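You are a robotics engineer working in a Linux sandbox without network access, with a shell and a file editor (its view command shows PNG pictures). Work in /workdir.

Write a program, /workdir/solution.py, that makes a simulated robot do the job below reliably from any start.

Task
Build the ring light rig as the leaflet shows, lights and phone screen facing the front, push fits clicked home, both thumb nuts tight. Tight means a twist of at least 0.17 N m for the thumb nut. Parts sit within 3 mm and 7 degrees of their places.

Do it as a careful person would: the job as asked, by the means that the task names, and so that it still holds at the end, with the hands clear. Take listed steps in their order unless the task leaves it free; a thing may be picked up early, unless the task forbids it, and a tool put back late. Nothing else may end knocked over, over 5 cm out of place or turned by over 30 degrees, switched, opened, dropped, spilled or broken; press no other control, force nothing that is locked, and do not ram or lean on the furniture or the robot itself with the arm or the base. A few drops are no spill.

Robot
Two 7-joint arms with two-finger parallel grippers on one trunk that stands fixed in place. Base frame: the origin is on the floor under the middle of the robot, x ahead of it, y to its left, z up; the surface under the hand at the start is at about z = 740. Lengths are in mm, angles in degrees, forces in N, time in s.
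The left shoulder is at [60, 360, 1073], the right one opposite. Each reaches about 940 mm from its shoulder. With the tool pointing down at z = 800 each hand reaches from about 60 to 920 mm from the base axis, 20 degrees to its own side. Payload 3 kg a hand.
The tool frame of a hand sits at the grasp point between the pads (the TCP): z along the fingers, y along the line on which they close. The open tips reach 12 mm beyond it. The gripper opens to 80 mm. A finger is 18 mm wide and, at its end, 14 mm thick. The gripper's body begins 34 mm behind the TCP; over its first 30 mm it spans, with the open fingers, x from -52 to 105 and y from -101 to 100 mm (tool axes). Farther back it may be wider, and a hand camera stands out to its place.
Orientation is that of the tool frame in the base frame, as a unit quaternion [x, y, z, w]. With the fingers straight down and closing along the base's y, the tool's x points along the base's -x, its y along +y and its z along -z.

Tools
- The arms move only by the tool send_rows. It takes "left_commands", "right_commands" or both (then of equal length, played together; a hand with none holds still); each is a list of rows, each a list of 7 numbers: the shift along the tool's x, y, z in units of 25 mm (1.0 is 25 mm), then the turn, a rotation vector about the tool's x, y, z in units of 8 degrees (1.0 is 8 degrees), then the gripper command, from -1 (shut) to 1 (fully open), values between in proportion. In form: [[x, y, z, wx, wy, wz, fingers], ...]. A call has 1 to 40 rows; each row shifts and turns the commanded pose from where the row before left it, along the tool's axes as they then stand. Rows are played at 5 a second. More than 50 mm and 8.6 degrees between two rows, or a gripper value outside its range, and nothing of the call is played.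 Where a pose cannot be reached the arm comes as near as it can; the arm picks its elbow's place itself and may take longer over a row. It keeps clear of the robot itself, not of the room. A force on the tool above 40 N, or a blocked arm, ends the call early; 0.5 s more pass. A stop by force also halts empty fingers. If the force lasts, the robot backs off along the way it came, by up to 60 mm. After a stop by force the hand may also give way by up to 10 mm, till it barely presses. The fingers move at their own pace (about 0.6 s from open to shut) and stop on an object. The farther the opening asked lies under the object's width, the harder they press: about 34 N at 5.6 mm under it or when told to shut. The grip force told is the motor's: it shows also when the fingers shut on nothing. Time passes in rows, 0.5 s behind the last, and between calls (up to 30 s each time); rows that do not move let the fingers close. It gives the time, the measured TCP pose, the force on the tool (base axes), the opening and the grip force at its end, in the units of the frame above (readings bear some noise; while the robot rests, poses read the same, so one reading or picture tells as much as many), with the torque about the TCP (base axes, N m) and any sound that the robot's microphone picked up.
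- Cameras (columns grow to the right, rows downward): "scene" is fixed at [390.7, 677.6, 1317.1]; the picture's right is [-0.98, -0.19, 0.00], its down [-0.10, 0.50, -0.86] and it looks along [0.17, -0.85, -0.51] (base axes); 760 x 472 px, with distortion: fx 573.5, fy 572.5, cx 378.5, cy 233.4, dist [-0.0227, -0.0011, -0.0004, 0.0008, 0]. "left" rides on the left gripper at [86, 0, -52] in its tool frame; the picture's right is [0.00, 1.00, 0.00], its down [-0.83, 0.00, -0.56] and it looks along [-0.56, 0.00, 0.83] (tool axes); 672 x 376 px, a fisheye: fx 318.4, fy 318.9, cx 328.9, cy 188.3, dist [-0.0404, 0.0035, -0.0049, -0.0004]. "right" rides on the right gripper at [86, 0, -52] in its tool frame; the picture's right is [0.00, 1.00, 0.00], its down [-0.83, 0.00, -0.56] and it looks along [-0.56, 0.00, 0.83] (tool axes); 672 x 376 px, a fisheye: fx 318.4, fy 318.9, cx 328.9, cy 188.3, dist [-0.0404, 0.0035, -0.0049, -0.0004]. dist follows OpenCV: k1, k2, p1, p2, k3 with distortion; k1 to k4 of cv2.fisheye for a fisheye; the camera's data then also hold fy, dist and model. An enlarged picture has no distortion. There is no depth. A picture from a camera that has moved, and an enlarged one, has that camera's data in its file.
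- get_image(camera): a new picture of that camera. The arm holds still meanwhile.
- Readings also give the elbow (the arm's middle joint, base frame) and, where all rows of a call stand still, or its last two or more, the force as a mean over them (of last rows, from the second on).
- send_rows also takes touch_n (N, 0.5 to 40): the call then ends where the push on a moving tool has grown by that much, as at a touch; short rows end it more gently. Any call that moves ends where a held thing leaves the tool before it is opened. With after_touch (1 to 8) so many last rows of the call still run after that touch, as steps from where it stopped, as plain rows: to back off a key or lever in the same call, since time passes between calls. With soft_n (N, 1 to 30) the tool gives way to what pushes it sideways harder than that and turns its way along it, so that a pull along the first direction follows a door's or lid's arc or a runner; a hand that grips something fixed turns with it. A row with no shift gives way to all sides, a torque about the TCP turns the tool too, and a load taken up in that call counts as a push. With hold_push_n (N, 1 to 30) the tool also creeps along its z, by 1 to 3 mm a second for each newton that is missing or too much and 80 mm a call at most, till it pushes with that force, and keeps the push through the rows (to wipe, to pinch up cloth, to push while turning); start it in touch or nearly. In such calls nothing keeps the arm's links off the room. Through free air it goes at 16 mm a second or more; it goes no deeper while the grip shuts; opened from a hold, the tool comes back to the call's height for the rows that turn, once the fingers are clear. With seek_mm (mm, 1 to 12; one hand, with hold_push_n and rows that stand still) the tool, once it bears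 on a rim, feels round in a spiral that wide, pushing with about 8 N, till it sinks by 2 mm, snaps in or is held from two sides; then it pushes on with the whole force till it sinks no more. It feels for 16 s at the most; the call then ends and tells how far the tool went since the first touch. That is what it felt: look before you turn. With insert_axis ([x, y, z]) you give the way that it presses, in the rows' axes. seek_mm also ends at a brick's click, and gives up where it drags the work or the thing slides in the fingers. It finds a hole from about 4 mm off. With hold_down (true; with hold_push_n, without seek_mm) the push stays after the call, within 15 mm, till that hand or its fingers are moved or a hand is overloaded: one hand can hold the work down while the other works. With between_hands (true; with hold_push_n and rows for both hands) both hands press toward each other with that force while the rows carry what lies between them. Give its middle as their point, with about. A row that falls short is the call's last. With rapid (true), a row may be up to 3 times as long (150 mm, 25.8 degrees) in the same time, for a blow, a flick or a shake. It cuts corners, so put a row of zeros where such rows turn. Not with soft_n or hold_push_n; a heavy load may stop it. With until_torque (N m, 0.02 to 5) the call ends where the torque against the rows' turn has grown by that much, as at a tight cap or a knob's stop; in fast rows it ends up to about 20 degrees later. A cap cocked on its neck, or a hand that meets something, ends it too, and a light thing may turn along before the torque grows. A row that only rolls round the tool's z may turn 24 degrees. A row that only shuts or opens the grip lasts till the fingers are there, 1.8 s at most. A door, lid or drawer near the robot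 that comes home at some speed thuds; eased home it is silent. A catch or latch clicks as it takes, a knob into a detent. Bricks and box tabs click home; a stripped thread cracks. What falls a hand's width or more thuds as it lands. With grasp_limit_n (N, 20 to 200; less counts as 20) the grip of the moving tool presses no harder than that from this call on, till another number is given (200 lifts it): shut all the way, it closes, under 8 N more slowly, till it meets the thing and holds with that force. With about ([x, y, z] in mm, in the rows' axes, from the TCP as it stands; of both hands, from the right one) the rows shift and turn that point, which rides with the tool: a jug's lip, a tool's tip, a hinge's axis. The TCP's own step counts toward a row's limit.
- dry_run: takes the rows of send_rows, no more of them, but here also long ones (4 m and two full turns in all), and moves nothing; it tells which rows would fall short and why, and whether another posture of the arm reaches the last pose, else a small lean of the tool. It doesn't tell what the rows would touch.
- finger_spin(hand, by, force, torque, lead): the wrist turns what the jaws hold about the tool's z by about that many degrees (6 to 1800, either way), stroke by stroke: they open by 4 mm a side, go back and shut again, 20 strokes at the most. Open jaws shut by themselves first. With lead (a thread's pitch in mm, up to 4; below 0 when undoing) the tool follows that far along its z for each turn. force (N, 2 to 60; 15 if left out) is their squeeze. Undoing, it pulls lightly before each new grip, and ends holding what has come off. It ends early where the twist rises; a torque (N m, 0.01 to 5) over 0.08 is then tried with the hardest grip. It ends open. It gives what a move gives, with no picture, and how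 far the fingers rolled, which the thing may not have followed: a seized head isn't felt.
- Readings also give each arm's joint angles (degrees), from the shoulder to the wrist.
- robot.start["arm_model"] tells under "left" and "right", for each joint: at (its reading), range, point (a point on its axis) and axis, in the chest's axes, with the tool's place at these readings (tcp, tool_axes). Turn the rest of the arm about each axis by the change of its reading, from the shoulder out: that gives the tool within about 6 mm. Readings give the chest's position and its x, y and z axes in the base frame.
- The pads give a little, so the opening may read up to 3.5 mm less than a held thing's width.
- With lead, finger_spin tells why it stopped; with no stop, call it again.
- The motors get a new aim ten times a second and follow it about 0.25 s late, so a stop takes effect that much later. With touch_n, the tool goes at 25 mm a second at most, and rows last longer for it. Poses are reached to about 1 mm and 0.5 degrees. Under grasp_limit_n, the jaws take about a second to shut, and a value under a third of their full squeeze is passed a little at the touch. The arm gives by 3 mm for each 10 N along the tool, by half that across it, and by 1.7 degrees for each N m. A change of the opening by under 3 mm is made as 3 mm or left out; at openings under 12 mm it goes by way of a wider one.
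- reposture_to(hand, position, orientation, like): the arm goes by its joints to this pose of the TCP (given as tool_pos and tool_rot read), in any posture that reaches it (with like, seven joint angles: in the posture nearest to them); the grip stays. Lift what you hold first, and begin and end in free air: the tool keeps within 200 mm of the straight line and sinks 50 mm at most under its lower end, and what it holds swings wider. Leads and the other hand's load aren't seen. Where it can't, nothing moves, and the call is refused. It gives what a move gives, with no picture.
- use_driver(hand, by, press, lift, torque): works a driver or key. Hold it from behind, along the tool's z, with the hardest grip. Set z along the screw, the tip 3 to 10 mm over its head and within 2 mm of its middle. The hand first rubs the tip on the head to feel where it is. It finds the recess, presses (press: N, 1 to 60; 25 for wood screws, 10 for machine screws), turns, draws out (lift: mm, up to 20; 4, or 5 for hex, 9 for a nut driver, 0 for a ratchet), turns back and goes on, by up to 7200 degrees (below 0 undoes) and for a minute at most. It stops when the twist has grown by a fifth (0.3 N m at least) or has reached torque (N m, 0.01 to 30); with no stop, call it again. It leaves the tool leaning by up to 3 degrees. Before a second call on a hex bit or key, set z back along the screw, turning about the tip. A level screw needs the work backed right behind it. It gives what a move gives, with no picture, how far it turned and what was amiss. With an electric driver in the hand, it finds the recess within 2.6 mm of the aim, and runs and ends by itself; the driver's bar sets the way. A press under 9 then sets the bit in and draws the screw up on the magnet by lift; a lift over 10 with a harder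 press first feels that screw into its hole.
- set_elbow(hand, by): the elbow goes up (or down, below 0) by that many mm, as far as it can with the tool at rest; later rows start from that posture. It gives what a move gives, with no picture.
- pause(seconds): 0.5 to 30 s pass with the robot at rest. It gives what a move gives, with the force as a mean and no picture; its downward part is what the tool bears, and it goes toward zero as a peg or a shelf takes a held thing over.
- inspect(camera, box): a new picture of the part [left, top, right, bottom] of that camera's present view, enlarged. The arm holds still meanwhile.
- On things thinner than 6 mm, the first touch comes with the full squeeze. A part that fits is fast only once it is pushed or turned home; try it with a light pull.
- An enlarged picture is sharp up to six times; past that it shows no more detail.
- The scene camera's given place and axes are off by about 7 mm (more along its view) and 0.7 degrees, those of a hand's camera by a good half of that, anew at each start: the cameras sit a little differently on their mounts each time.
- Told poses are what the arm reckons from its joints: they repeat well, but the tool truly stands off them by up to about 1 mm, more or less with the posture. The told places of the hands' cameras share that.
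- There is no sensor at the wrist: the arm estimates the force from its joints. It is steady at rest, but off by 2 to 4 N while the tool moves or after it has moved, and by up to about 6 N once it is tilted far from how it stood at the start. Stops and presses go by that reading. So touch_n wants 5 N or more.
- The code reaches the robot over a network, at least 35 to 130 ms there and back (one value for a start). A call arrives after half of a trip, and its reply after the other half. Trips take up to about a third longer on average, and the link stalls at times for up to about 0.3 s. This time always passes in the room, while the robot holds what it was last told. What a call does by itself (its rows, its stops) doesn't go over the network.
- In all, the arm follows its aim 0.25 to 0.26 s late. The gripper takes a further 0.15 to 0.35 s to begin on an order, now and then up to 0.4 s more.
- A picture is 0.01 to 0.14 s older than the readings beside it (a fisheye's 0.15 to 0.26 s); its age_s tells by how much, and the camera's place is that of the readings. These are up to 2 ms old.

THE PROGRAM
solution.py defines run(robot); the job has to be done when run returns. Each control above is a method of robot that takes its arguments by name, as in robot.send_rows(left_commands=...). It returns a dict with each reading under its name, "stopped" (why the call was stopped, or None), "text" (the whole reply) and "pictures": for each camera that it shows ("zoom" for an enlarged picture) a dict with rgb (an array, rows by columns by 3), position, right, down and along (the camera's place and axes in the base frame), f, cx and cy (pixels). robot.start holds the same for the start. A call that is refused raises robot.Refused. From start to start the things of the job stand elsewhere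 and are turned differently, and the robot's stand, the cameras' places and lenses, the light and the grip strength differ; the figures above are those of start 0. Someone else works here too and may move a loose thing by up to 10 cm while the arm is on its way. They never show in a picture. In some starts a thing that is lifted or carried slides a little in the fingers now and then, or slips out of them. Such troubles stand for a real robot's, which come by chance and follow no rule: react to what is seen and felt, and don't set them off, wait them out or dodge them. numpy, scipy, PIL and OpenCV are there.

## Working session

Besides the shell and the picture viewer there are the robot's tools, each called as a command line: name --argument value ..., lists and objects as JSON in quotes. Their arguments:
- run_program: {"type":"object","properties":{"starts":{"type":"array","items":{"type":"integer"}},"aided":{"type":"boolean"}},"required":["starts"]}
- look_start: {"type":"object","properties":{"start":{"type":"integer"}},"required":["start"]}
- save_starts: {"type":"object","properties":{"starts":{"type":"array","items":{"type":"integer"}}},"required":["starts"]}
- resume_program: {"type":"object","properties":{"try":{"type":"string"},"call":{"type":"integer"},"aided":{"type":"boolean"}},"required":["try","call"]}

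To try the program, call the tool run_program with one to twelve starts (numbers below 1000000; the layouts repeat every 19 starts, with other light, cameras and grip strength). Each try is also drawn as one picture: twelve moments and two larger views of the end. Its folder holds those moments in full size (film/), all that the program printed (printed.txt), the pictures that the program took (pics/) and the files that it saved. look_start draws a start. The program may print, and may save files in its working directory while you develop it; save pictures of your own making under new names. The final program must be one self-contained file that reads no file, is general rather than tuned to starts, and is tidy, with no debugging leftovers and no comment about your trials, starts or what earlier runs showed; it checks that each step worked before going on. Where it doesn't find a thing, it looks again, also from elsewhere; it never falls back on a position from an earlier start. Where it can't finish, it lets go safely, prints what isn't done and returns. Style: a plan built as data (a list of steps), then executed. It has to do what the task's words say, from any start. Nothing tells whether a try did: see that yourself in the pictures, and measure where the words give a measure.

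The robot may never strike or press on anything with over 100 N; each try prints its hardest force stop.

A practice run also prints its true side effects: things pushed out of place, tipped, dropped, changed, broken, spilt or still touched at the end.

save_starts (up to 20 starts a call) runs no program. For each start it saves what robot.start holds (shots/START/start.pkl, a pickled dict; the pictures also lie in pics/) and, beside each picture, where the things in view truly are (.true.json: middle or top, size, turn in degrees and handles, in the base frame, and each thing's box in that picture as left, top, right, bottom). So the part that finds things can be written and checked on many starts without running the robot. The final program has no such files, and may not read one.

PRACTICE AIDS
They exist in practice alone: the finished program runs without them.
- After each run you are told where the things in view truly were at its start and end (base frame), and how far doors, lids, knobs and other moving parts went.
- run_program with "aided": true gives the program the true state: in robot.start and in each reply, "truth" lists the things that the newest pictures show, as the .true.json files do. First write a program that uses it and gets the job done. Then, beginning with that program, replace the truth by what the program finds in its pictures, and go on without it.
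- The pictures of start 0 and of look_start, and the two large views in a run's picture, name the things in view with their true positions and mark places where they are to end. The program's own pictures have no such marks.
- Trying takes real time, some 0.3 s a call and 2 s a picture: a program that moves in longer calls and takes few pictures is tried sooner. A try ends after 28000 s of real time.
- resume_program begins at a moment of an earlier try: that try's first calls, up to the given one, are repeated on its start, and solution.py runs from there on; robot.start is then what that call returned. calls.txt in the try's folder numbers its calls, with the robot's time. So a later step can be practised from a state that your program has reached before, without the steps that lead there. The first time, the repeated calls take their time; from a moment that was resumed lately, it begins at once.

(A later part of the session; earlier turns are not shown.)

```bash
cd /workdir && cat src/60_planning.py
```

```text
# ---------------------------------------------------------------------------------------------
# Planning ways through the air
# ---------------------------------------------------------------------------------------------

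MARGIN = 22.0


def freedom(arm, q):
    """For each posture how far the arm and its load are from everything else, up to a little over MARGIN."""
    cell, tools = arm.cell, arm.model.forward(q)
    hand, least = hand_balls(tools, arm.width), np.inf
    if arm.load:
        points = apply(tools @ inverse(arm.grasp), arm.load.kind.outer_points)
        hand = joined(hand, (points, np.zeros(points.shape[1])))
        least = points[..., 0].mean(1) - cell.table[0, 0]
    balls = joined(arm.model.balls(q), hand)
    return np.minimum(least, np.min([cell.room(*balls, [arm.load], MARGIN + 5), above_table(*balls), before_robot(*hand),
                                     ball_gap(*balls, arm.other.balls()) - 10], 0))


def leg_is_clear(arm, a, b, free_a, free_b):
    """Whether the arm may turn its joints evenly from a to b; near a tight end less room will do."""
    rough = arm.balls(np.linspace(a, b, 9))[0]
    length = np.linalg.norm(np.diff(rough, axis=0), axis=2).max(1).sum()
    share = np.linspace(0, 1, 3 + int(length / 18))[1:-1]
    needed = np.minimum(MARGIN - 4, np.minimum(free_a + 0.1 * share * length, free_b + 0.1 * (1 - share) * length) - 4)
    return all(np.all(freedom(arm, a + np.outer(share[k::4], b - a)) >= needed[k::4]) for k in range(min(4, len(share))))


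def way_points(arm, start, goal, rng):
    """Postures above and between two others."""
    share = np.r_[np.zeros(16), np.ones(16), rng.random(60)]
    lift = np.r_[np.tile([25, 50, 80, 120, 160, 200, 250, 300], 4), rng.uniform(20, 320, 60)]
    inward = np.r_[np.tile(np.repeat([0, 0.25], 8), 2), rng.uniform(0, 0.4, 60)]
    seeds = start + np.outer(share, goal - start)
    tools = arm.model.forward(seeds)
    tools[:, :2, 3] += inward[:, None] * ((400, arm.model.shoulder[1]) - tools[:, :2, 3])
    tools[32:, :2, 3] += rng.normal(0, 50, (60, 2))
    tools[:, 2, 3] = np.minimum(tools[:, 2, 3] + lift, 1280)
    return arm.model.solve(tools, seeds, 14, relax=0.0)[0]


def find_way(arm, goal, rng):
    """The postures by which the arm gets to the goal soonest, keeping a load low; or None."""
    q = np.vstack([arm.joints, goal, way_points(arm, arm.joints, goal, rng)])
    free = freedom(arm, q)
    if free[1] < 2:
        return None
    keep = (free >= MARGIN) | (np.arange(len(q)) < 2)
    q, free = q[keep], free[keep]
    height = arm.model.forward(q)[:, 2, 3] - TABLE
    cost = (1 + cdist(q, q) / 60) * (1 + np.maximum.outer(height, height) / (150 if arm.load else 1500))
    clear = set()
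    for _ in range(120):
        total, before = dijkstra(cost, indices=0, return_predecessors=True)
        if np.isinf(total[1]):
            return None
        way = [1]
        while way[0]:
            way.insert(0, before[way[0]])
        for a, b in zip(way, way[1:]):
            if (a, b) not in clear and not leg_is_clear(arm, q[a], q[b], free[a], free[b]):
                cost[a, b] = cost[b, a] = np.inf
                break
            clear.add((a, b))
        else:
            return q[way]
    return None


def stages(arm, a, b):
    """The postures up to b that keep each of the robot's own moves close to a straight line."""
    path = arm.model.forward(np.linspace(a, b, 9))[:, :3, 3]
    bulge = np.linalg.norm(path - np.linspace(path[0], path[-1], 9), axis=1).max()
    if bulge < 100 and path[:, 2].min() > path[[0, -1], 2].min() - 25 and np.abs(b - a).max() < 150:
        return [b]
    return stages(arm, a, (a + b) / 2) + stages(arm, (a + b) / 2, b)


def reach_for(arm, goal, q, tries=2):
    """Takes the tool to the goal, in a posture like q, if a way there is clear of everything; tells whether."""
    q, rng = arm.model.solve(goal[None], q, 12, relax=0.0)[0][0], np.random.default_rng(0)
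    if max(apart(arm.tool, goal)) < 1.5 and np.abs(q - arm.joints).max() < 25:
        return True
    for _ in range(tries):
        way = find_way(arm, q, rng)
        if way is not None:
            for via in [stage for a, b in zip(way, way[1:]) for stage in stages(arm, a, b)][:-1]:
                arm.reposture(arm.model.forward(via)[0], via)
            arm.reposture(goal, q)
            return True
    return False


def travel(arm, goal, q):
    """Takes the tool to the goal, in a posture like q; the other hand makes room if it has to."""
    if not reach_for(arm, goal, q, tries=1):
        if not arm.other.load:
            park(arm.other)
        if not reach_for(arm, goal, q, tries=4):
            raise Trouble(f"the {arm.side} arm finds no clear way")


def park(arm):
    """Takes an empty hand up and out to its own side; tells whether it got there."""
    goal = pose((380, 1.3 * arm.model.shoulder[1], 1120), axes(-Z, Y))
    return reach_for(arm, goal, arm.model.postures([goal])[0][0], tries=4)


# ---------------------------------------------------------------------------------------------
# Choosing grasps
# ---------------------------------------------------------------------------------------------

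Holds = namedtuple("Holds", "number grasp width place q cost")
Sweep = namedtuple("Sweep", "spare rise back rolls", defaults=[(0,)])
Task = namedtuple("Task", "thing goal sweep")
Route = namedtuple("Route", "cost arm hold")
Vantages = namedtuple("Vantages", "tool camera q cost")
Exchange = namedtuple("Exchange", "cost at grasp width giver_q taker_q")
PICKING, LAYING = Sweep(spare=16, rise=40, back=70), Sweep(spare=12, rise=35, back=60)
HANDOVER, LAYING_ANEW = 6.0, 30.0


def sweep_poses(tools, sweep):
    """Where a sweep takes the tool: rolled, drawn back, and risen."""
    return ([tools @ turn(Z, roll) for roll in sweep.rolls] + [tools @ shift(z=-sweep.back * k / 3) for k in (1, 2, 3)]
            + [shift(z=sweep.rise * k / 2) @ tools for k in (1, 2)])


def holds(arm, thing, places, grasps, sweep, lenient=False):
    """The ways in which the arm can hold a thing at one of these places. The fingers must be able to open by
    sweep.spare there, and the hand to rise, to draw back and to roll as far as the sweep says."""
    cell, (place, number) = arm.cell, np.indices((len(places), len(grasps.poses))).reshape(2, -1)
    gap, most_strain = (0.0, 14) if lenient else (2.0, 8)
    tools = places[place] @ grasps.poses[number]
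    tilt, slant = np.degrees(np.arccos(np.clip(-tools[:, 2, 2], -1, 1))), np.abs(tools[:, 2, 1])
    cost = grasps.costs[number] + (tilt / 55) ** 2 + 8 * slant * (1 - slant)
    found = Holds(number, grasps.poses[number], grasps.widths[number], places[place], tools, cost)
    reach = np.linalg.norm(tools[:, :3, 3] - 207 * tools[:, :3, 2] - arm.model.shoulder, axis=1)
    found = pick_out(found, (tilt < 110) & (reach < 800))
    least = np.full(len(found.cost), 12.0)
    for k in range(len(sweep.rolls) + 5):
        centres, radii = hand_balls(sweep_poses(found.place @ found.grasp, sweep)[k], np.minimum(found.width + sweep.spare, 80))
        radii = radii + 4 * (radii > 11)
        keep = (above_table(centres, radii) > 0.85 * gap) & (before_robot(centres, radii) > 0)
        least[keep] = np.minimum(least[keep], cell.room(centres[keep], radii, [thing], 12))
        found, least = pick_out(found, keep & (least > gap)), least[keep & (least > gap)]
    q, strain = arm.model.postures(found.place @ found.grasp)
    found = pick_out(found._replace(q=q, cost=found.cost + strain + 2 * (1 - least / 12) ** 2), strain < most_strain)
    for k in {0, len(sweep.rolls) - 1, -3, -1}:
        q, reached = arm.model.solve(sweep_poses(found.place @ found.grasp, sweep)[k], found.q, 10, relax=0.0)
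        balls = arm.model.balls(q)
        free = np.minimum(cell.room(*balls, [thing]), above_table(*balls))
        found = pick_out(found, reached & (free > 8 + 2 * gap) & (arm.model.strain(q) < most_strain + 1))
    return pick_out(found, np.argsort(found.cost))


def best_per_grasp(found):
    """The cheapest hold of each grasp, in the order of their costs."""
    return pick_out(found, np.sort(np.unique(found.number, return_index=True)[1]))


def picks(arm, thing):
    """The holds by which the arm can lift a thing from where it lies; those that have failed cost more."""
    grasps, twins = thing.kind.grasps, thing.pose @ thing.kind.symmetry
    flat = np.abs((twins[:, None] @ grasps.poses)[..., 2, 1]) < 0.2
    found = holds(arm, thing, twins[flat.any(1)], pick_out(grasps, flat.any(0)), PICKING)
    tools, cost = found.place @ found.grasp, found.cost.copy()
    cost[np.abs(tools[:, 2, 1]) > 0.2] = np.inf
    cost += [3 * alike(tool, thing.bad_grasps, 15) for tool in tools]
    found = found._replace(number=np.flatnonzero(flat.any(0))[found.number], cost=cost)
    return best_per_grasp(pick_out(found, np.argsort(cost)[:np.isfinite(cost).sum()]))


def puts(arm, task, grasps=None):
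    """The holds by which the arm can put a task's thing at its goal: of these grasps, or of the one that it has."""
    places = task.goal @ task.thing.kind.symmetry
    return holds(arm, task.thing, places, grasps or present_grasp(arm), task.sweep, lenient=grasps is None)


def present_grasp(arm):
    return Grasps(arm.grasp[None], np.array([arm.held_width]), np.zeros(1))


def exchange(giver, thing, grasp, width, wanted):
    """How a giver with this grasp can hand a thing over so that the taker has one of the wanted holds; or None."""
    taker, cell, rng = giver.other, giver.cell, np.random.default_rng(0)
    seconds = (thing.kind.symmetry[:, None] @ wanted.grasp).reshape(-1, 4, 4)
    widths, cost = np.tile(wanted.width, len(thing.kind.symmetry)), np.tile(wanted.cost, len(thing.kind.symmetry))
    given = joined(*[(centres[0], radii) for back in (0, 20, 40, 60)
                     for centres, radii in [hand_balls(grasp @ shift(z=-back), min(width + 10, 80))]])
    for back in (0, 20, 45):
        gap = ball_gap(*hand_balls(seconds @ shift(z=-back), np.minimum(widths + 14, 80)), given)
        seconds, widths, cost = seconds[gap > 3], widths[gap > 3], (cost + np.clip(1 - gap / 15, 0, 1))[gap > 3]
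    if not len(cost):
        return None
    cost = cost + seconds[:, :3, 2] @ grasp[:3, 2]
    pair = rng.choice(np.argsort(cost)[:40], 6000)
    at = np.tile(np.eye(4), (len(pair), 1, 1))
    at[:, :3, :3] = Rotation.random(len(pair), rng).as_matrix()
    at[:, :3, 3] = rng.uniform((cell.table[0, 0] + 70, -220, 860), (cell.table[0, 0] + 260, 220, 1100), (len(pair), 3))
    at = at @ shift(*-grasp[:3, 3])
    tools, toward = {giver: at @ grasp, taker: at @ seconds[pair]}, -np.sign(giver.model.shoulder[1])
    keep = np.all([(T[:, 2, 2] < 0.1) & (T[:, 0, 2] > -0.5) for T in tools.values()], 0)
    keep = np.flatnonzero(keep & (toward * (tools[giver][:, 1, 2] - tools[taker][:, 1, 2]) > 0.5))[:400]
    at, pair, total, q = at[keep], pair[keep], cost[pair[keep]] + at[keep, 2, 3] / 150 - 6, {}
    points = apply(at, thing.kind.outer_points)
    free = np.minimum(cell.room(points, np.zeros(points.shape[1]), [thing], 40), above_table(points, 0))
    for arm in tools:
        tools[arm] = tools[arm][keep]
        q[arm], strain = arm.model.postures(tools[arm])
        back, reached = arm.model.solve(tools[arm] @ shift(z=-70), q[arm], 10, relax=0.0)
        for balls in arm.balls(q[arm]), arm.balls(back):
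            free = np.min([free, cell.room(*balls, [thing], 40), above_table(*balls)], 0)
        total = np.where(reached, total + strain, np.inf)
    for k in np.argsort(np.where(free > 30, total, np.inf))[:30]:
        arms = [arm.model.balls(q[arm][k]) for arm in (giver, taker)]
        wholes = [(centres[0], radii) for arm in (taker, giver) for centres, radii in [arm.balls(q[arm][k][None])]]
        if free[k] > 30 and total[k] < 30 and min(ball_gap(*links, whole)[0] for links, whole in zip(arms, wholes)) > 40:
            return Exchange(total[k], at[k], seconds[pair[k]], widths[pair[k]], q[giver][k], q[taker][k])
    return None


def route(cell, task):
    """The cheapest way to get a task's thing to its goal: directly, by a handover or by laying it down anew."""
    best, options = Route(np.inf, None, None), {arm: picks(arm, task.thing) for arm in cell.arms}
    for arm, found in options.items():
        if len(found.cost) and found.cost[0] + LAYING_ANEW < best.cost:
            best = Route(found.cost[0] + LAYING_ANEW, arm, pick_out(found, 0))
    for arm, found in options.items():
        for first in range(0, len(found.cost), 24):
            some = pick_out(found, slice(first, first + 24))
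            if some.cost[0] > best.cost - 0.3:
                break
            ends = puts(arm, task, Grasps(some.grasp, some.width, some.cost))
            if len(ends.cost) and ends.cost[0] < best.cost:
                best = Route(ends.cost[0], arm, pick_out(some, ends.number[0]))
    for arm, found in options.items():
        if best.cost > HANDOVER + 3 and len(found.cost) and task.thing.kind.light:
            wanted, tried = best_per_grasp(puts(arm.other, task, task.thing.kind.grasps)), []
            for hold in (pick_out(found, k) for k in range(len(found.cost) * bool(len(wanted.cost)))):
                if len(tried) < 10 and hold.cost + wanted.cost[0] + HANDOVER < best.cost and not alike(hold.grasp, tried, 25):
                    tried.append(hold.grasp)
                    meeting = exchange(arm, task.thing, hold.grasp, hold.width, wanted)
                    if meeting and hold.cost + meeting.cost + HANDOVER < best.cost:
                        best = Route(hold.cost + meeting.cost + HANDOVER, arm, hold)
    return best


def alike(T, others, within):
    """Whether one of the other poses is within so many mm and degrees of this one."""
    return any(max(apart(T, other)) < within for other in others)


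def free_spots(cell, thing, turned, wish):
    """Poses on the table, turned in one of these ways, at which the thing is clear of all else; those near the
    wished position and with room about them come first."""
    spots = np.mgrid[tuple(slice(low, high, 15) for low, high in cell.table.T)].reshape(2, -1).T
    spots = np.array([shift(x, y, TABLE) for x, y in spots[np.argsort(np.linalg.norm(spots - wish, axis=1))[:2000]]])
    poses = (spots[:, None] @ turned).reshape(-1, 4, 4)
    points = thing.kind.outer_points[::2]
    poses = poses[inside(cell.table, apply(poses, points), 15).all(1)]
    room = np.concatenate([cell.room(apply(part, points), np.zeros(len(points)), [thing], 40)
                           for part in np.array_split(poses, 1 + len(poses) // 1000)])
    cost = np.linalg.norm(poses[:, :2, 3] - wish, axis=1) / 100 + 3 * (1 - room / 40) ** 2
    return poses[room > 12][np.argsort(cost[room > 12])]


def vantages(eye, focus, elevations, distances, ahead=()):
    """The poses from which a free hand's camera faces the focus, its present one among them if it does. They keep
    clear of the other arm, also when that goes on to the tool poses ahead."""
    cell, worker = eye.cell, eye.other
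    centres, radii = worker.balls(worker.model.solve(np.array([worker.tool, *ahead]), worker.joints, 10, relax=0.0)[0])
    busy = centres.reshape(-1, 3), np.tile(radii, len(centres))
    tools = [eye.tool] * bool(angle_between(apply(inverse(eye.tool @ CAMERA), focus), Z) < 18)
    for azimuth, elevation, far in itertools.product(range(0, 360, 20), elevations, distances):
        outward = (turn(Z, azimuth) @ turn(Y, -elevation))[:3, 0]
        camera = pose(focus + far * outward, axes(-outward, Z))
        tools += [camera @ turn(Z, roll) @ inverse(CAMERA) for roll in (0, 50, -50, 100, -100, 180)]
    tools = np.array(tools)
    hand = hand_balls(tools, eye.width)
    tools = tools[np.min([cell.room(*hand, enough=40), above_table(*hand), before_robot(*hand), ball_gap(*hand, busy) - 20], 0) > 30]
    q, strain = eye.model.postures(tools)
    links = eye.model.balls(q)
    free = np.min([cell.room(*links, enough=40), above_table(*links), ball_gap(*links, busy) - 20], 0)
    found = Vantages(tools, (tools @ CAMERA)[:, :3, 3], q, strain + np.linalg.norm(q - eye.joints, axis=1) / 150)
    return pick_out(found, (free > 30) & np.isfinite(strain))


def take_up(eye, found, cost):
    """Takes a camera to the cheapest of some vantages that it can get to."""
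    cost = found.cost + cost
    for _ in range(min(6, len(cost))):
        best = np.argmin(cost)
        if reach_for(eye, found.tool[best], found.q[best]):
            return
        cost = cost + 5 * (np.linalg.norm(found.q - found.q[best], axis=1) < 70)
    raise Trouble(f"the {eye.side} camera finds no place to look from")


def watch(eye, focus, subjects, ahead=()):
    """Takes a free hand's camera to where it sees these things near the focus, from another side than the other
    hand's camera does."""
    found, busy = vantages(eye, focus, (12, 28, 48), (220, 320, 450), ahead), eye.other.balls()
    first, shapes = unit((eye.other.tool @ CAMERA)[:3, 3] - focus), eye.cell.shapes()
    cost = np.linalg.norm(found.camera - focus, axis=1) / 200 + 1 / (1.01 - (unit(found.camera - focus) @ first) ** 2)
    cameras, which = np.unique(found.camera.round(), axis=0, return_inverse=True)
    for thing in subjects:
        points = apply(thing.pose, thing.kind.hull.skin + thing.kind.hull.skin_normal)
        points = points[np.argsort(np.linalg.norm(points - focus, axis=1))[:300]]
        seen = np.array([in_sight(points[::max(1, len(points) // 40)], camera, busy, shapes).mean() for camera in cameras])
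        cost -= 1.5 * np.log(0.01 + seen[which])
    take_up(eye, found, cost)
```

```bash
cd /workdir && cat src/65_looking.py src/35_finding.py
```

```text
# ---------------------------------------------------------------------------------------------
# Looking
# ---------------------------------------------------------------------------------------------

# Hand, the camera's position, the spot it looks at, and where the bottom of its picture points.
LOOKOUTS = [
    ("right", (620, -580, 1190), (590, -480, TABLE), -X),
    ("left", (620, 230, 1190), (590, 100, TABLE), -X),
    ("left", (300, 150, 1190), (600, 80, TABLE), X),
    ("right", (620, -200, 1190), (610, -220, TABLE), -X),
    ("right", (300, -400, 1190), (660, -330, TABLE), X),
]
MORE_LOOKOUTS = [
    ("left", (480, 0, 1170), (780, -100, TABLE), X),
    ("right", (480, -600, 1120), (780, -500, TABLE), X),
    ("left", (480, 400, 1120), (760, 250, TABLE), X),
]
SUPPORT = 0.25


def look_from(cell, lookouts):
    views = []
    for side, position, spot, down in lookouts:
        arm = cell.arms[SIDES.index(side)]
        tool = pose(position, axes(np.subtract(spot, position), down)) @ inverse(CAMERA)
        try:
            travel(arm, tool, arm.model.postures([tool])[0][0])
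        except Trouble as trouble:
            print(f"A look is left out: {trouble}")
        views.append(arm.look())
    return views


def calibrate(cell, views, reach, spread=10.0):
    """Fits all that was found, and the hand cameras' mounts, to the views; gives the views corrected."""
    things = [thing for thing in cell.placed() if thing.kind.pinches]
    guesses = [lying(thing.kind, thing.pose, spread) for thing in things]
    result = fit(guesses, views, cell.shapes(things), reach, (0.5, 0.05), (4, 0.5))
    for thing, T in zip(things, result.poses):
        thing.pose = levelled(T, thing.pose, thing.kind.shape.middle)
    for arm, twist in zip(cell.arms, result.mounts):
        arm.mount = arm.mount @ from_twist(twist)
    return [view.moved(result.mounts[SIDES.index(view.side)]) for view in views]


def close_looks(eye, landmark):
    """Two pictures from near above a thing, with the camera turned differently."""
    views = []
    for _ in range(2):
        found = vantages(eye, apply(landmark.pose, landmark.kind.shape.middle), (55, 75), (190, 230))
        across = (found.tool @ CAMERA)[:, :3, 0]
        take_up(eye, found, found.camera[:, 2] / 100 + sum(4 * across @ view.camera[:3, 0] for view in views))
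        views.append(eye.look())
    return views


def find(cell, thing, views, area=None, shake=(1, 0.15)):
    """Searches the views for a thing lying on the table or on the base."""
    floors = (TABLE,) if cell.unexplored or not thing.kind.light else (TABLE, TABLE + 20)
    search = Search(thing.kind, views, cell.shapes([thing]), cell.table)
    thing.pose = search.at_rest(cell.table if area is None else area, floors, shake)
    if thing.name == "phone" and thing.pose is not None and thing.pose[2, 2] > 0.9:
        cell.things["phone rest"].pose = thing.pose @ shift(z=TABLE - thing.pose[2, 3])


def explore(cell, step):
    """Finds the table and all things on it, the large ones first, and calibrates the hand cameras on them."""
    views = look_from(cell, LOOKOUTS)
    for arm in cell.arms:
        arm.wood = np.mean([view.wood for view in views if view.side == arm.side], 0)
    cell.table = find_table(views)
    for more in ([], MORE_LOOKOUTS):
        if cell.missing():
            views += look_from(cell, more)
        for thing in cell.missing():
            find(cell, thing, views, shake=(1, 0.15) if cell.placed() else (3, 0.4))
            if thing.name in ("base", "cross bar") and thing.pose is not None:
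                views = calibrate(cell, views, 10)
    if cell.missing():
        raise Trouble("not found: " + ", ".join(thing.name for thing in cell.missing()))
    calibrate(cell, views, 4)
    cell.unexplored = []
    trace_survey(cell, views)  # dev
    views = []
    for eye, landmark in zip(cell.arms, ("cross bar", "base")):
        views += close_looks(eye, cell.things[landmark])
    calibrate(cell, views, 8, spread=2.0)
    trace_survey(cell, views)  # dev


def look_around(cell):
    """Finds what is lost, and whatever else no longer lies where it did."""
    views = []
    for lookouts in (LOOKOUTS, MORE_LOOKOUTS):
        views += look_from(cell, lookouts)
        for thing in cell.placed():
            if thing.kind.pinches and not thing.mounted:
                search = Search(thing.kind, views, cell.shapes([thing]), cell.table)
                thing.pose = search.best([thing.pose], 4, least=0.33)
        for thing in cell.missing():
            find(cell, thing, views)
        trace_survey(cell, views)  # dev
        if not cell.missing():
            return
    raise Trouble("not found: " + ", ".join(thing.name for thing in cell.missing()))


def around(thing, margin=10.0):
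    """The corners of a box around a thing."""
    shape = thing.kind.shape
    return apply(thing.pose, np.array(list(itertools.product(*zip(shape.low - margin, shape.high + margin)))))


def locate(arm, thing):
    """Measures a loose thing before the hand, and searches if it is gone. Tells whether it lay where expected."""
    cell, before = arm.cell, thing.pose
    view = arm.look(around(thing))
    found = Search(thing.kind, [view], cell.shapes([thing]), cell.table).best([before], 5, (0.5, 0.05), 0.33)
    trace_look(cell, [view], [thing], [found], "locate")  # dev
    if found is not None and max(apart(found, before)) < 7:
        thing.pose = found
        return True
    views = [view, arm.look()]
    find(cell, thing, views, apply(before, thing.kind.shape.middle)[:2] + np.array([[-170], [170]]))
    trace_look(cell, views, [thing], [thing.pose], "search")  # dev
    if thing.pose is None:
        raise Trouble(f"the {thing.name} is no longer where it was")
    thing.pose = thing.kind.twin(thing.pose, before)
    return max(apart(thing.pose, before)) < 7


def in_fingers(arm, spread):
    """The guess that the load is about where it was, but for sliding between the pads."""
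    return Guess(arm.load.kind.shape, arm.load.pose, arm.tool, np.array([spread, 0.6, spread, 1.0, spread, 1.0]))


def both_look(cell, points):
    return [arm.look(points) for arm in cell.arms]


def cube(centre, half):
    return centre + half * np.array(list(itertools.product((-1, 1), repeat=3)))


def move_rig(cell, move):
    for thing in cell.rig():
        thing.pose = move @ thing.pose


def find_rig(cell, views):
    """Searches for the base near where it was, and moves the whole rig along."""
    base = cell.things["base"]
    search = Search(base.kind, views, cell.shapes(cell.rig()), cell.table)
    found = search.at_rest(base.pose[:2, 3] + np.array([[-170], [170]]))
    if found is not None and max(apart(found, base.pose)) > 5:
        move_rig(cell, found @ inverse(base.pose))


def fit_on_rig(cell, views, part, guesses, host, reach):
    """Fits a part, from the best of some guesses, and its host. The rig is first fitted as one body, with the cross
    bar rocked this way and that, for it has play on the column; then the host is let loose a little."""
    rig, bar = cell.rig([part]), cell.things["cross bar"]
    loose, wholes = cell.shapes(rig + [part]), []
    for angle in (0, -1.4, 1.4, -2.8, 2.8) if bar in rig else (0,):
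        rock = bar.pose @ turn(Y, angle) @ inverse(bar.pose)
        shapes = [(thing.kind.shape, rock @ thing.pose if thing.rocks else thing.pose) for thing in rig]
        wholes.append(Guess(*shapes.pop(rig.index(host)), host.pose, np.array([3, 3, 0.5, 0.2, 0.2, 2]), shapes))
    whole = max(wholes, key=lambda body: fit([guesses[0], body], views, loose, reach).support[1])
    guess, first = max([(guess, fit([guess, whole], views, loose, reach)) for guess in guesses], key=lambda pair: pair[1].support[0])
    move = first.poses[1] @ inverse(whole.pose)
    alone = Guess(host.kind.shape, first.poses[1], first.poses[1] @ pose(host.kind.shape.middle), np.ones(6))
    result = fit([guess._replace(pose=first.poses[0]), alone], views, loose + [(shape, move @ T) for shape, T in whole.riders], 3)
    trace_look(cell, views, [part, host], result.poses, f"fit {first.support.round(2)} {result.support.round(2)}")  # dev
    if result.support[1] > SUPPORT:
        move_rig(cell, levelled(move @ host.pose, host.pose) @ inverse(host.pose))
    return result


def slides(arm, views):
    """Guesses at how the load may have slid and turned, without leaving the pads."""
    kind = arm.load.kind
    search = Search(kind, views, arm.cell.shapes([arm.load]), arm.cell.table)
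    starts = np.array([arm.tool @ shift(x, 0, z) @ turn(Y, a) for x in (-6, 6) for z in (-6, 6) for a in range(-60, 61, 20)])
    poses = search.climb(starts @ inverse(arm.grasp), starts, np.eye(6)[[0, 2, 4]])
    poses = poses[kind.hull.distance((inverse(poses) @ arm.tool)[:, :3, 3]) < 12]
    return [in_fingers(arm, 6)._replace(pose=T) for T in poses[search.leading(poses, 4)]] if len(poses) else []


def measure(arm, host, focus, reach):
    """Measures with both cameras how the load sits in the fingers; gives the host's pose as it is now."""
    cell, load = arm.cell, arm.load
    views = both_look(cell, np.vstack([cube(focus, 40), cube(arm.tool[:3, 3], 10)])) + both_look(cell, None)
    result = fit_on_rig(cell, views, load, [in_fingers(arm, 4)], host, reach)
    if result.support[0] < 0.45:
        result = fit_on_rig(cell, views, load, [in_fingers(arm, 4), *slides(arm, views)], host, reach)
    if result.support[1] < SUPPORT:
        find_rig(cell, [eye.look() for eye in cell.arms])
        raise Trouble(f"the {host.name} cannot be made out")
    if result.support[0] < SUPPORT + 0.1:
        arm.sure = False
        raise Trouble(f"the {load.name} cannot be made out in the fingers")
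    load.pose, arm.grasp = result.poses[0], inverse(result.poses[0]) @ arm.tool
    return result.poses[1]


# ---------------------------------------------------------------------------------------------
# Finding things by their colours
# ---------------------------------------------------------------------------------------------

# Ranges of brightness, red over green and green over blue, as logarithms of their ratio to the table's.
HUES = {
    "wood": ((-0.62, 0.35), (-0.08, 0.12), (-0.11, 0.15)),
    "black": ((-9, -0.62), (-0.33, 0.08), (-0.48, 0.05)),
    "grey": ((-0.62, 0.25), (-0.32, -0.08), (-0.48, -0.14)),
    "white": ((0.25, 9), (-0.32, -0.08), (-0.48, -0.14)),
    "red": ((-9, 9), (0.33, 9), (-0.6, 0.25)),
    "blue": ((-9, 9), (-9, -0.3), (-9, -0.52)),
    "yellow": ((-9, 9), (-0.25, 0.3), (0.26, 9)),
    "pink": ((-0.6, 9), (-0.03, 0.3), (-0.5, -0.14)),
}
LABELS = ["hidden", "other", *HUES]

# How much a pixel of each hue speaks for a surface of some colour. Hues that are not named speak against it.
EVIDENCE = {
    "black": {"black": 1, "grey": 0.1},
    "grey": {"grey": 1, "black": 0.2, "white": 0},
    "steel": {"grey": 1, "white": 1, "wood": 0, "black": -0.3, "other": 0.2},
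    "white": {"white": 1, "grey": 0.2},
    "paper": {"white": 1, "grey": 0.2, "black": 0, "other": 0},
    "print": {"white": 2, "grey": 1.5, "black": 0.3, "other": 0.5, "wood": 0},
    "red": {"red": 1, "pink": 0.3},
    "blue": {"blue": 1, "grey": 0, "black": 0},
    "yellow": {"yellow": 1, "other": 0},
    "pink": {"pink": 1, "other": 0, "red": 0, "white": 0},
    "wood": {"wood": 0, "other": 0},
}
VOTES = {colour: np.array([{"hidden": 0, "other": -0.3, **votes}.get(label, -1) for label in LABELS])
         for colour, votes in EVIDENCE.items()}

TABLE_SIZE = np.array([705, 1300])


def silhouette(view, shapes):
    mask = np.zeros(view.image.shape[:2], np.uint8)
    for shape, T in shapes:
        for solid in shape.solids:
            corners = apply(inverse(view.camera) @ T, solid.points)
            points = np.vstack([corners, (corners + np.roll(corners, 1, 0)) / 2])
            points = points[points[:, 2] > 5]
            if len(points):
                cv2.fillConvexPoly(mask, cv2.convexHull(view.pixels(points).round().astype(np.int32)), 1)
    return mask


def table_colour(view):
    """The logarithm of the colour that most of the table has in a picture from above."""
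    spots = np.mgrid[520:900:10, -700:300:10, TABLE:TABLE + 1].reshape(3, -1).T
    spots = spots[view.covers(view.project(spots)) & in_sight(spots, view.eye, view.balls, [])]
    logs = np.log(view.lookup(view.image, view.project(spots)) + 8)
    warmth = logs[:, 0] - logs[:, 2]
    return np.median(logs[np.abs(warmth - np.percentile(warmth, 70, method="nearest")) < 0.12], 0)


def hue_map(view):
    """Each pixel's index into LABELS; the robot counts as hidden."""
    logs = np.log(view.image + 8) - view.wood
    features = np.dstack([logs.mean(2), logs[..., 0] - logs[..., 1], logs[..., 1] - logs[..., 2]])
    labels = np.ones(features.shape[:2], np.uint8)
    for index, ranges in enumerate(map(np.array, HUES.values()), 2):
        labels[np.all((features > ranges[:, 0]) & (features < ranges[:, 1]), 2)] = index
    coarse = np.mgrid[2:view.size[1]:4, 2:view.size[0]:4][::-1].transpose(1, 2, 0)
    clear = in_sight(view.on_level(coarse, TABLE).reshape(-1, 3), view.eye, view.balls, []).reshape(coarse.shape[:2])
    return labels * cv2.resize(np.uint8(clear & view.covers(coarse, 0)), view.size, interpolation=cv2.INTER_NEAREST)


def find_table(views):
    """The table's near right and far left corner: where, seen from above, bright wood ends."""
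    grid = np.mgrid[250:1350:5, -1100:800:5, TABLE:TABLE + 1][..., 0].transpose(1, 2, 0)
    total, count = 0, 1e-3
    for view in views:
        pixels = view.project(grid)
        label = view.lookup(view.hues, pixels) * view.covers(pixels)
        bright = np.clip(np.mean(np.log(view.lookup(view.image, pixels) + 8) - view.wood, -1), -0.5, 0.2) + 0.6
        total, count = total + bright * (label == LABELS.index("wood")), count + (label > 0)

    def first_edge(profile, length):
        rise = np.convolve(profile, [1, 1, 0, -1, -1], "valid")
        return 2 + np.argmax(rise[:-length] - rise[length:])

    top, (deep, wide) = total / count, TABLE_SIZE // 5
    column = first_edge(top[60:120].mean(0), wide)
    corner = grid[first_edge(np.percentile(top[:, column:column + wide], 60, axis=1), deep), column, :2]
    return np.array([corner, corner + TABLE_SIZE])


def inside(area, points, margin=0.0):
    return np.all((points[..., :2] > area[0] + margin) & (points[..., :2] < area[1] - margin), -1)


def lying(kind, T, spread=10.0):
    """The guess that a thing lies on a level surface near this pose."""
    tilt = min(10 / kind.shape.radius, 0.5)
    return Guess(kind.shape, T, pose(apply(T, kind.shape.middle)), np.array([spread, spread, 0.1, tilt, tilt, spread]))


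def levelled(T, before, about=(0, 0, 0)):
    """The pose `before`, shifted over the table and turned about the vertical to be most like T."""
    R, (x, y, _), pivot = T[:3, :3] @ before[:3, :3].T, apply(T, about), apply(before, about)
    return shift(x, y, pivot[2]) @ turn(Z, np.degrees(np.arctan2(R[1, 0] - R[0, 1], R[0, 0] + R[1, 1]))) @ pose(-pivot) @ before


class Search:
    """Looks for one kind of thing in some views, leaving out what known shapes cover and grey beyond the table."""

    def __init__(self, kind, views, known, table):
        self.kind, self.shape, self.views, self.known, self.maps = kind, kind.shape, views, known, []
        self.ballot = np.array([VOTES[colour] for colour in self.shape.skin_colour])
        for view in views:
            labels = view.hues * (1 - cv2.dilate(silhouette(view, known), np.ones((5, 5))))
            grey = np.nonzero(labels == LABELS.index("grey"))
            labels[grey] *= inside(table, view.on_level(np.column_stack(grey[::-1]), TABLE), 5)
            self.maps.append(labels)

    def votes(self, poses, samples):
        """For each pose the pixels' votes for the thing standing there, and how many pixels it should show."""
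        if len(poses) * samples > 100000:
            return np.hstack([self.votes(half, samples) for half in np.array_split(poses, 2)])
        shape = self.shape
        some = np.unique(np.linspace(0, len(shape.skin) - 1, samples).astype(int))
        points, normals = apply(poses, shape.skin[some]), shape.skin_normal[some] @ poses[:, :3, :3].transpose(0, 2, 1)
        total = np.zeros((2, len(poses)))
        for view, labels in zip(self.views, self.maps):
            way = view.eye - points
            facing = np.einsum("ijk,ijk->ij", way, normals)
            row, sample = np.nonzero(facing > 0)
            pixels = view.project(points[row, sample])
            label = view.lookup(labels, pixels) * view.covers(pixels, 0)
            far = np.linalg.norm(way[row, sample], axis=1)
            area = facing[row, sample] / far / np.maximum(far, 150) ** 2 * (label > 0)
            total += [np.bincount(row, weight, len(poses)) for weight in (area * self.ballot[some[sample], label], area)]
        return total * (320 * shape.spacing) ** 2 * len(shape.skin) / len(some)

    def overflow(self, T):
        """How many pixels of the thing's colours lie just outside its outline, weighed as its votes are."""
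        total, own = 0.0, self.ballot.max(0) >= 1
        for view, labels in zip(self.views, self.maps):
            far = np.linalg.norm(apply(T, self.shape.middle) - view.eye)
            away = cv2.distanceTransform(1 - silhouette(view, [(self.shape, T)]), cv2.DIST_L2, 3) * far / view.focal[0]
            total += np.sum(own[labels[(away > 4) & (away < 15)]]) * (320 / view.focal[0] * min(far / 150, 1)) ** 2
        return total

    def patches(self, colour, height):
        """Where the patches of a colour would lie if they were at this height."""
        found = []
        for view, labels in zip(self.views, self.maps):
            mask = cv2.morphologyEx((VOTES[colour][labels] >= 1).astype(np.uint8), cv2.MORPH_OPEN, np.ones((3, 3)))
            _, _, stats, middles = cv2.connectedComponentsWithStats(mask)
            found += list(view.on_level(middles[1:][stats[1:, cv2.CC_STAT_AREA] > 12], height))
        found = np.reshape(found, (-1, 3))
        return found[np.unique(np.round(found / 15), axis=0, return_index=True)[1]]

    def leading(self, poses, count):
        """The indices of the poses with the most votes, leaving out those that are much like a better one."""
        kept, corners = [], np.array(list(itertools.product(*zip(self.shape.low, self.shape.high))))
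        alike = max(4, 0.12 * np.median(self.shape.high - self.shape.low))
        for k in np.argsort(-self.votes(poses, 400)[0]):
            twins = apply(poses[k] @ self.kind.symmetry, corners)[:, None]
            if not kept or np.linalg.norm(twins - apply(poses[kept], corners), axis=3).max(2).min() > alike:
                kept.append(k)
                if len(kept) == count:
                    break
        return kept

    def climb(self, poses, frames, moves):
        """Improves each pose's votes by ever smaller moves, which are twists in its frame."""
        sizes = np.geomspace(4 + self.shape.radius / 8, 1, 4)
        steps = np.array([[np.eye(4)] + [from_twist(sign * size * np.array(move)) for move in moves for sign in (1, -1)]
                          for size in sizes])
        local, frames, stage = inverse(frames) @ poses, frames.copy(), np.zeros(len(poses), int)
        for _ in range(20):
            busy = np.flatnonzero(stage < len(sizes))
            if len(busy):
                tried = frames[busy, None] @ steps[stage[busy]]
                best = self.votes((tried @ local[busy, None]).reshape(-1, 4, 4), 500)[0].reshape(len(busy), -1).argmax(1)
                frames[busy] = tried[np.arange(len(busy)), best]
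                stage[busy] += best == 0
        return frames @ local

    def best(self, poses, spread, shake=(0.7, 0.1), least=0.22):
        """Of these resting poses, once fitted, the one that both colours and edges bear out best; or None."""
        found, most = None, 0.0
        for start in poses:
            (T,), (support,), _ = fit([lying(self.kind, start, spread)], self.views, self.known, shake=shake)
            T = levelled(T, start, self.shape.middle)
            (votes,), (shown,) = self.votes(T[None], 3000)
            merit = (votes - 0.5 * self.overflow(T)) * support ** 2
            if DEBUG: print('   ', apply(T, self.shape.middle), T[2,:3], f'{np.degrees(np.arctan2(T[1,0],T[0,0])):.0f} {votes:.0f} {votes/(shown+1e-9):.2f} {support:.2f} {merit:.0f}')  # dev
            if votes > 0.1 * shown and support > least and merit > most:
                found, most = T, merit
        return found

    def at_rest(self, area, floors=(TABLE,), shake=(0.7, 0.1)):
        """The pose of the thing as it lies within the area, on a surface at one of these heights; or None."""
        shape, poses, pivots = self.shape, [], []
        for rest, floor, colour in itertools.product(self.kind.rests, floors, np.unique(shape.skin_colour)):
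            seen = np.maximum(shape.skin_normal @ rest[2, :3] + 0.2, 0)
            if seen[shape.skin_colour == colour].sum() > 0.2 * seen.sum():
                middle = np.average(apply(rest, shape.skin), 0, seen * (shape.skin_colour == colour))
                period = 360 / len(self.kind.symmetry) if abs(rest[2, 2]) > 0.99 else 360
                turned = [turn(Z, yaw) @ shift(*-middle) @ rest for yaw in self.kind.yaws if yaw < period]
                spots = self.patches(colour, floor + middle[2])
                for spot, T in itertools.product(spots[inside(area, spots)], turned):
                    poses.append(pose(spot) @ T)
                    pivots.append(pose(spot))
        if not poses:
            return None
        poses, pivots = np.array(poses), np.array(pivots)
        kept = self.leading(poses, 36)
        poses = self.climb(poses[kept], pivots[kept], np.eye(6)[[0, 1, 5]] * [[1], [1], [min(80 / shape.radius, 2)]])
        poses = poses[inside(area, apply(poses, shape.middle))]
        return self.best(poses[self.leading(poses, 7)], 10, shake) if len(poses) else None
```

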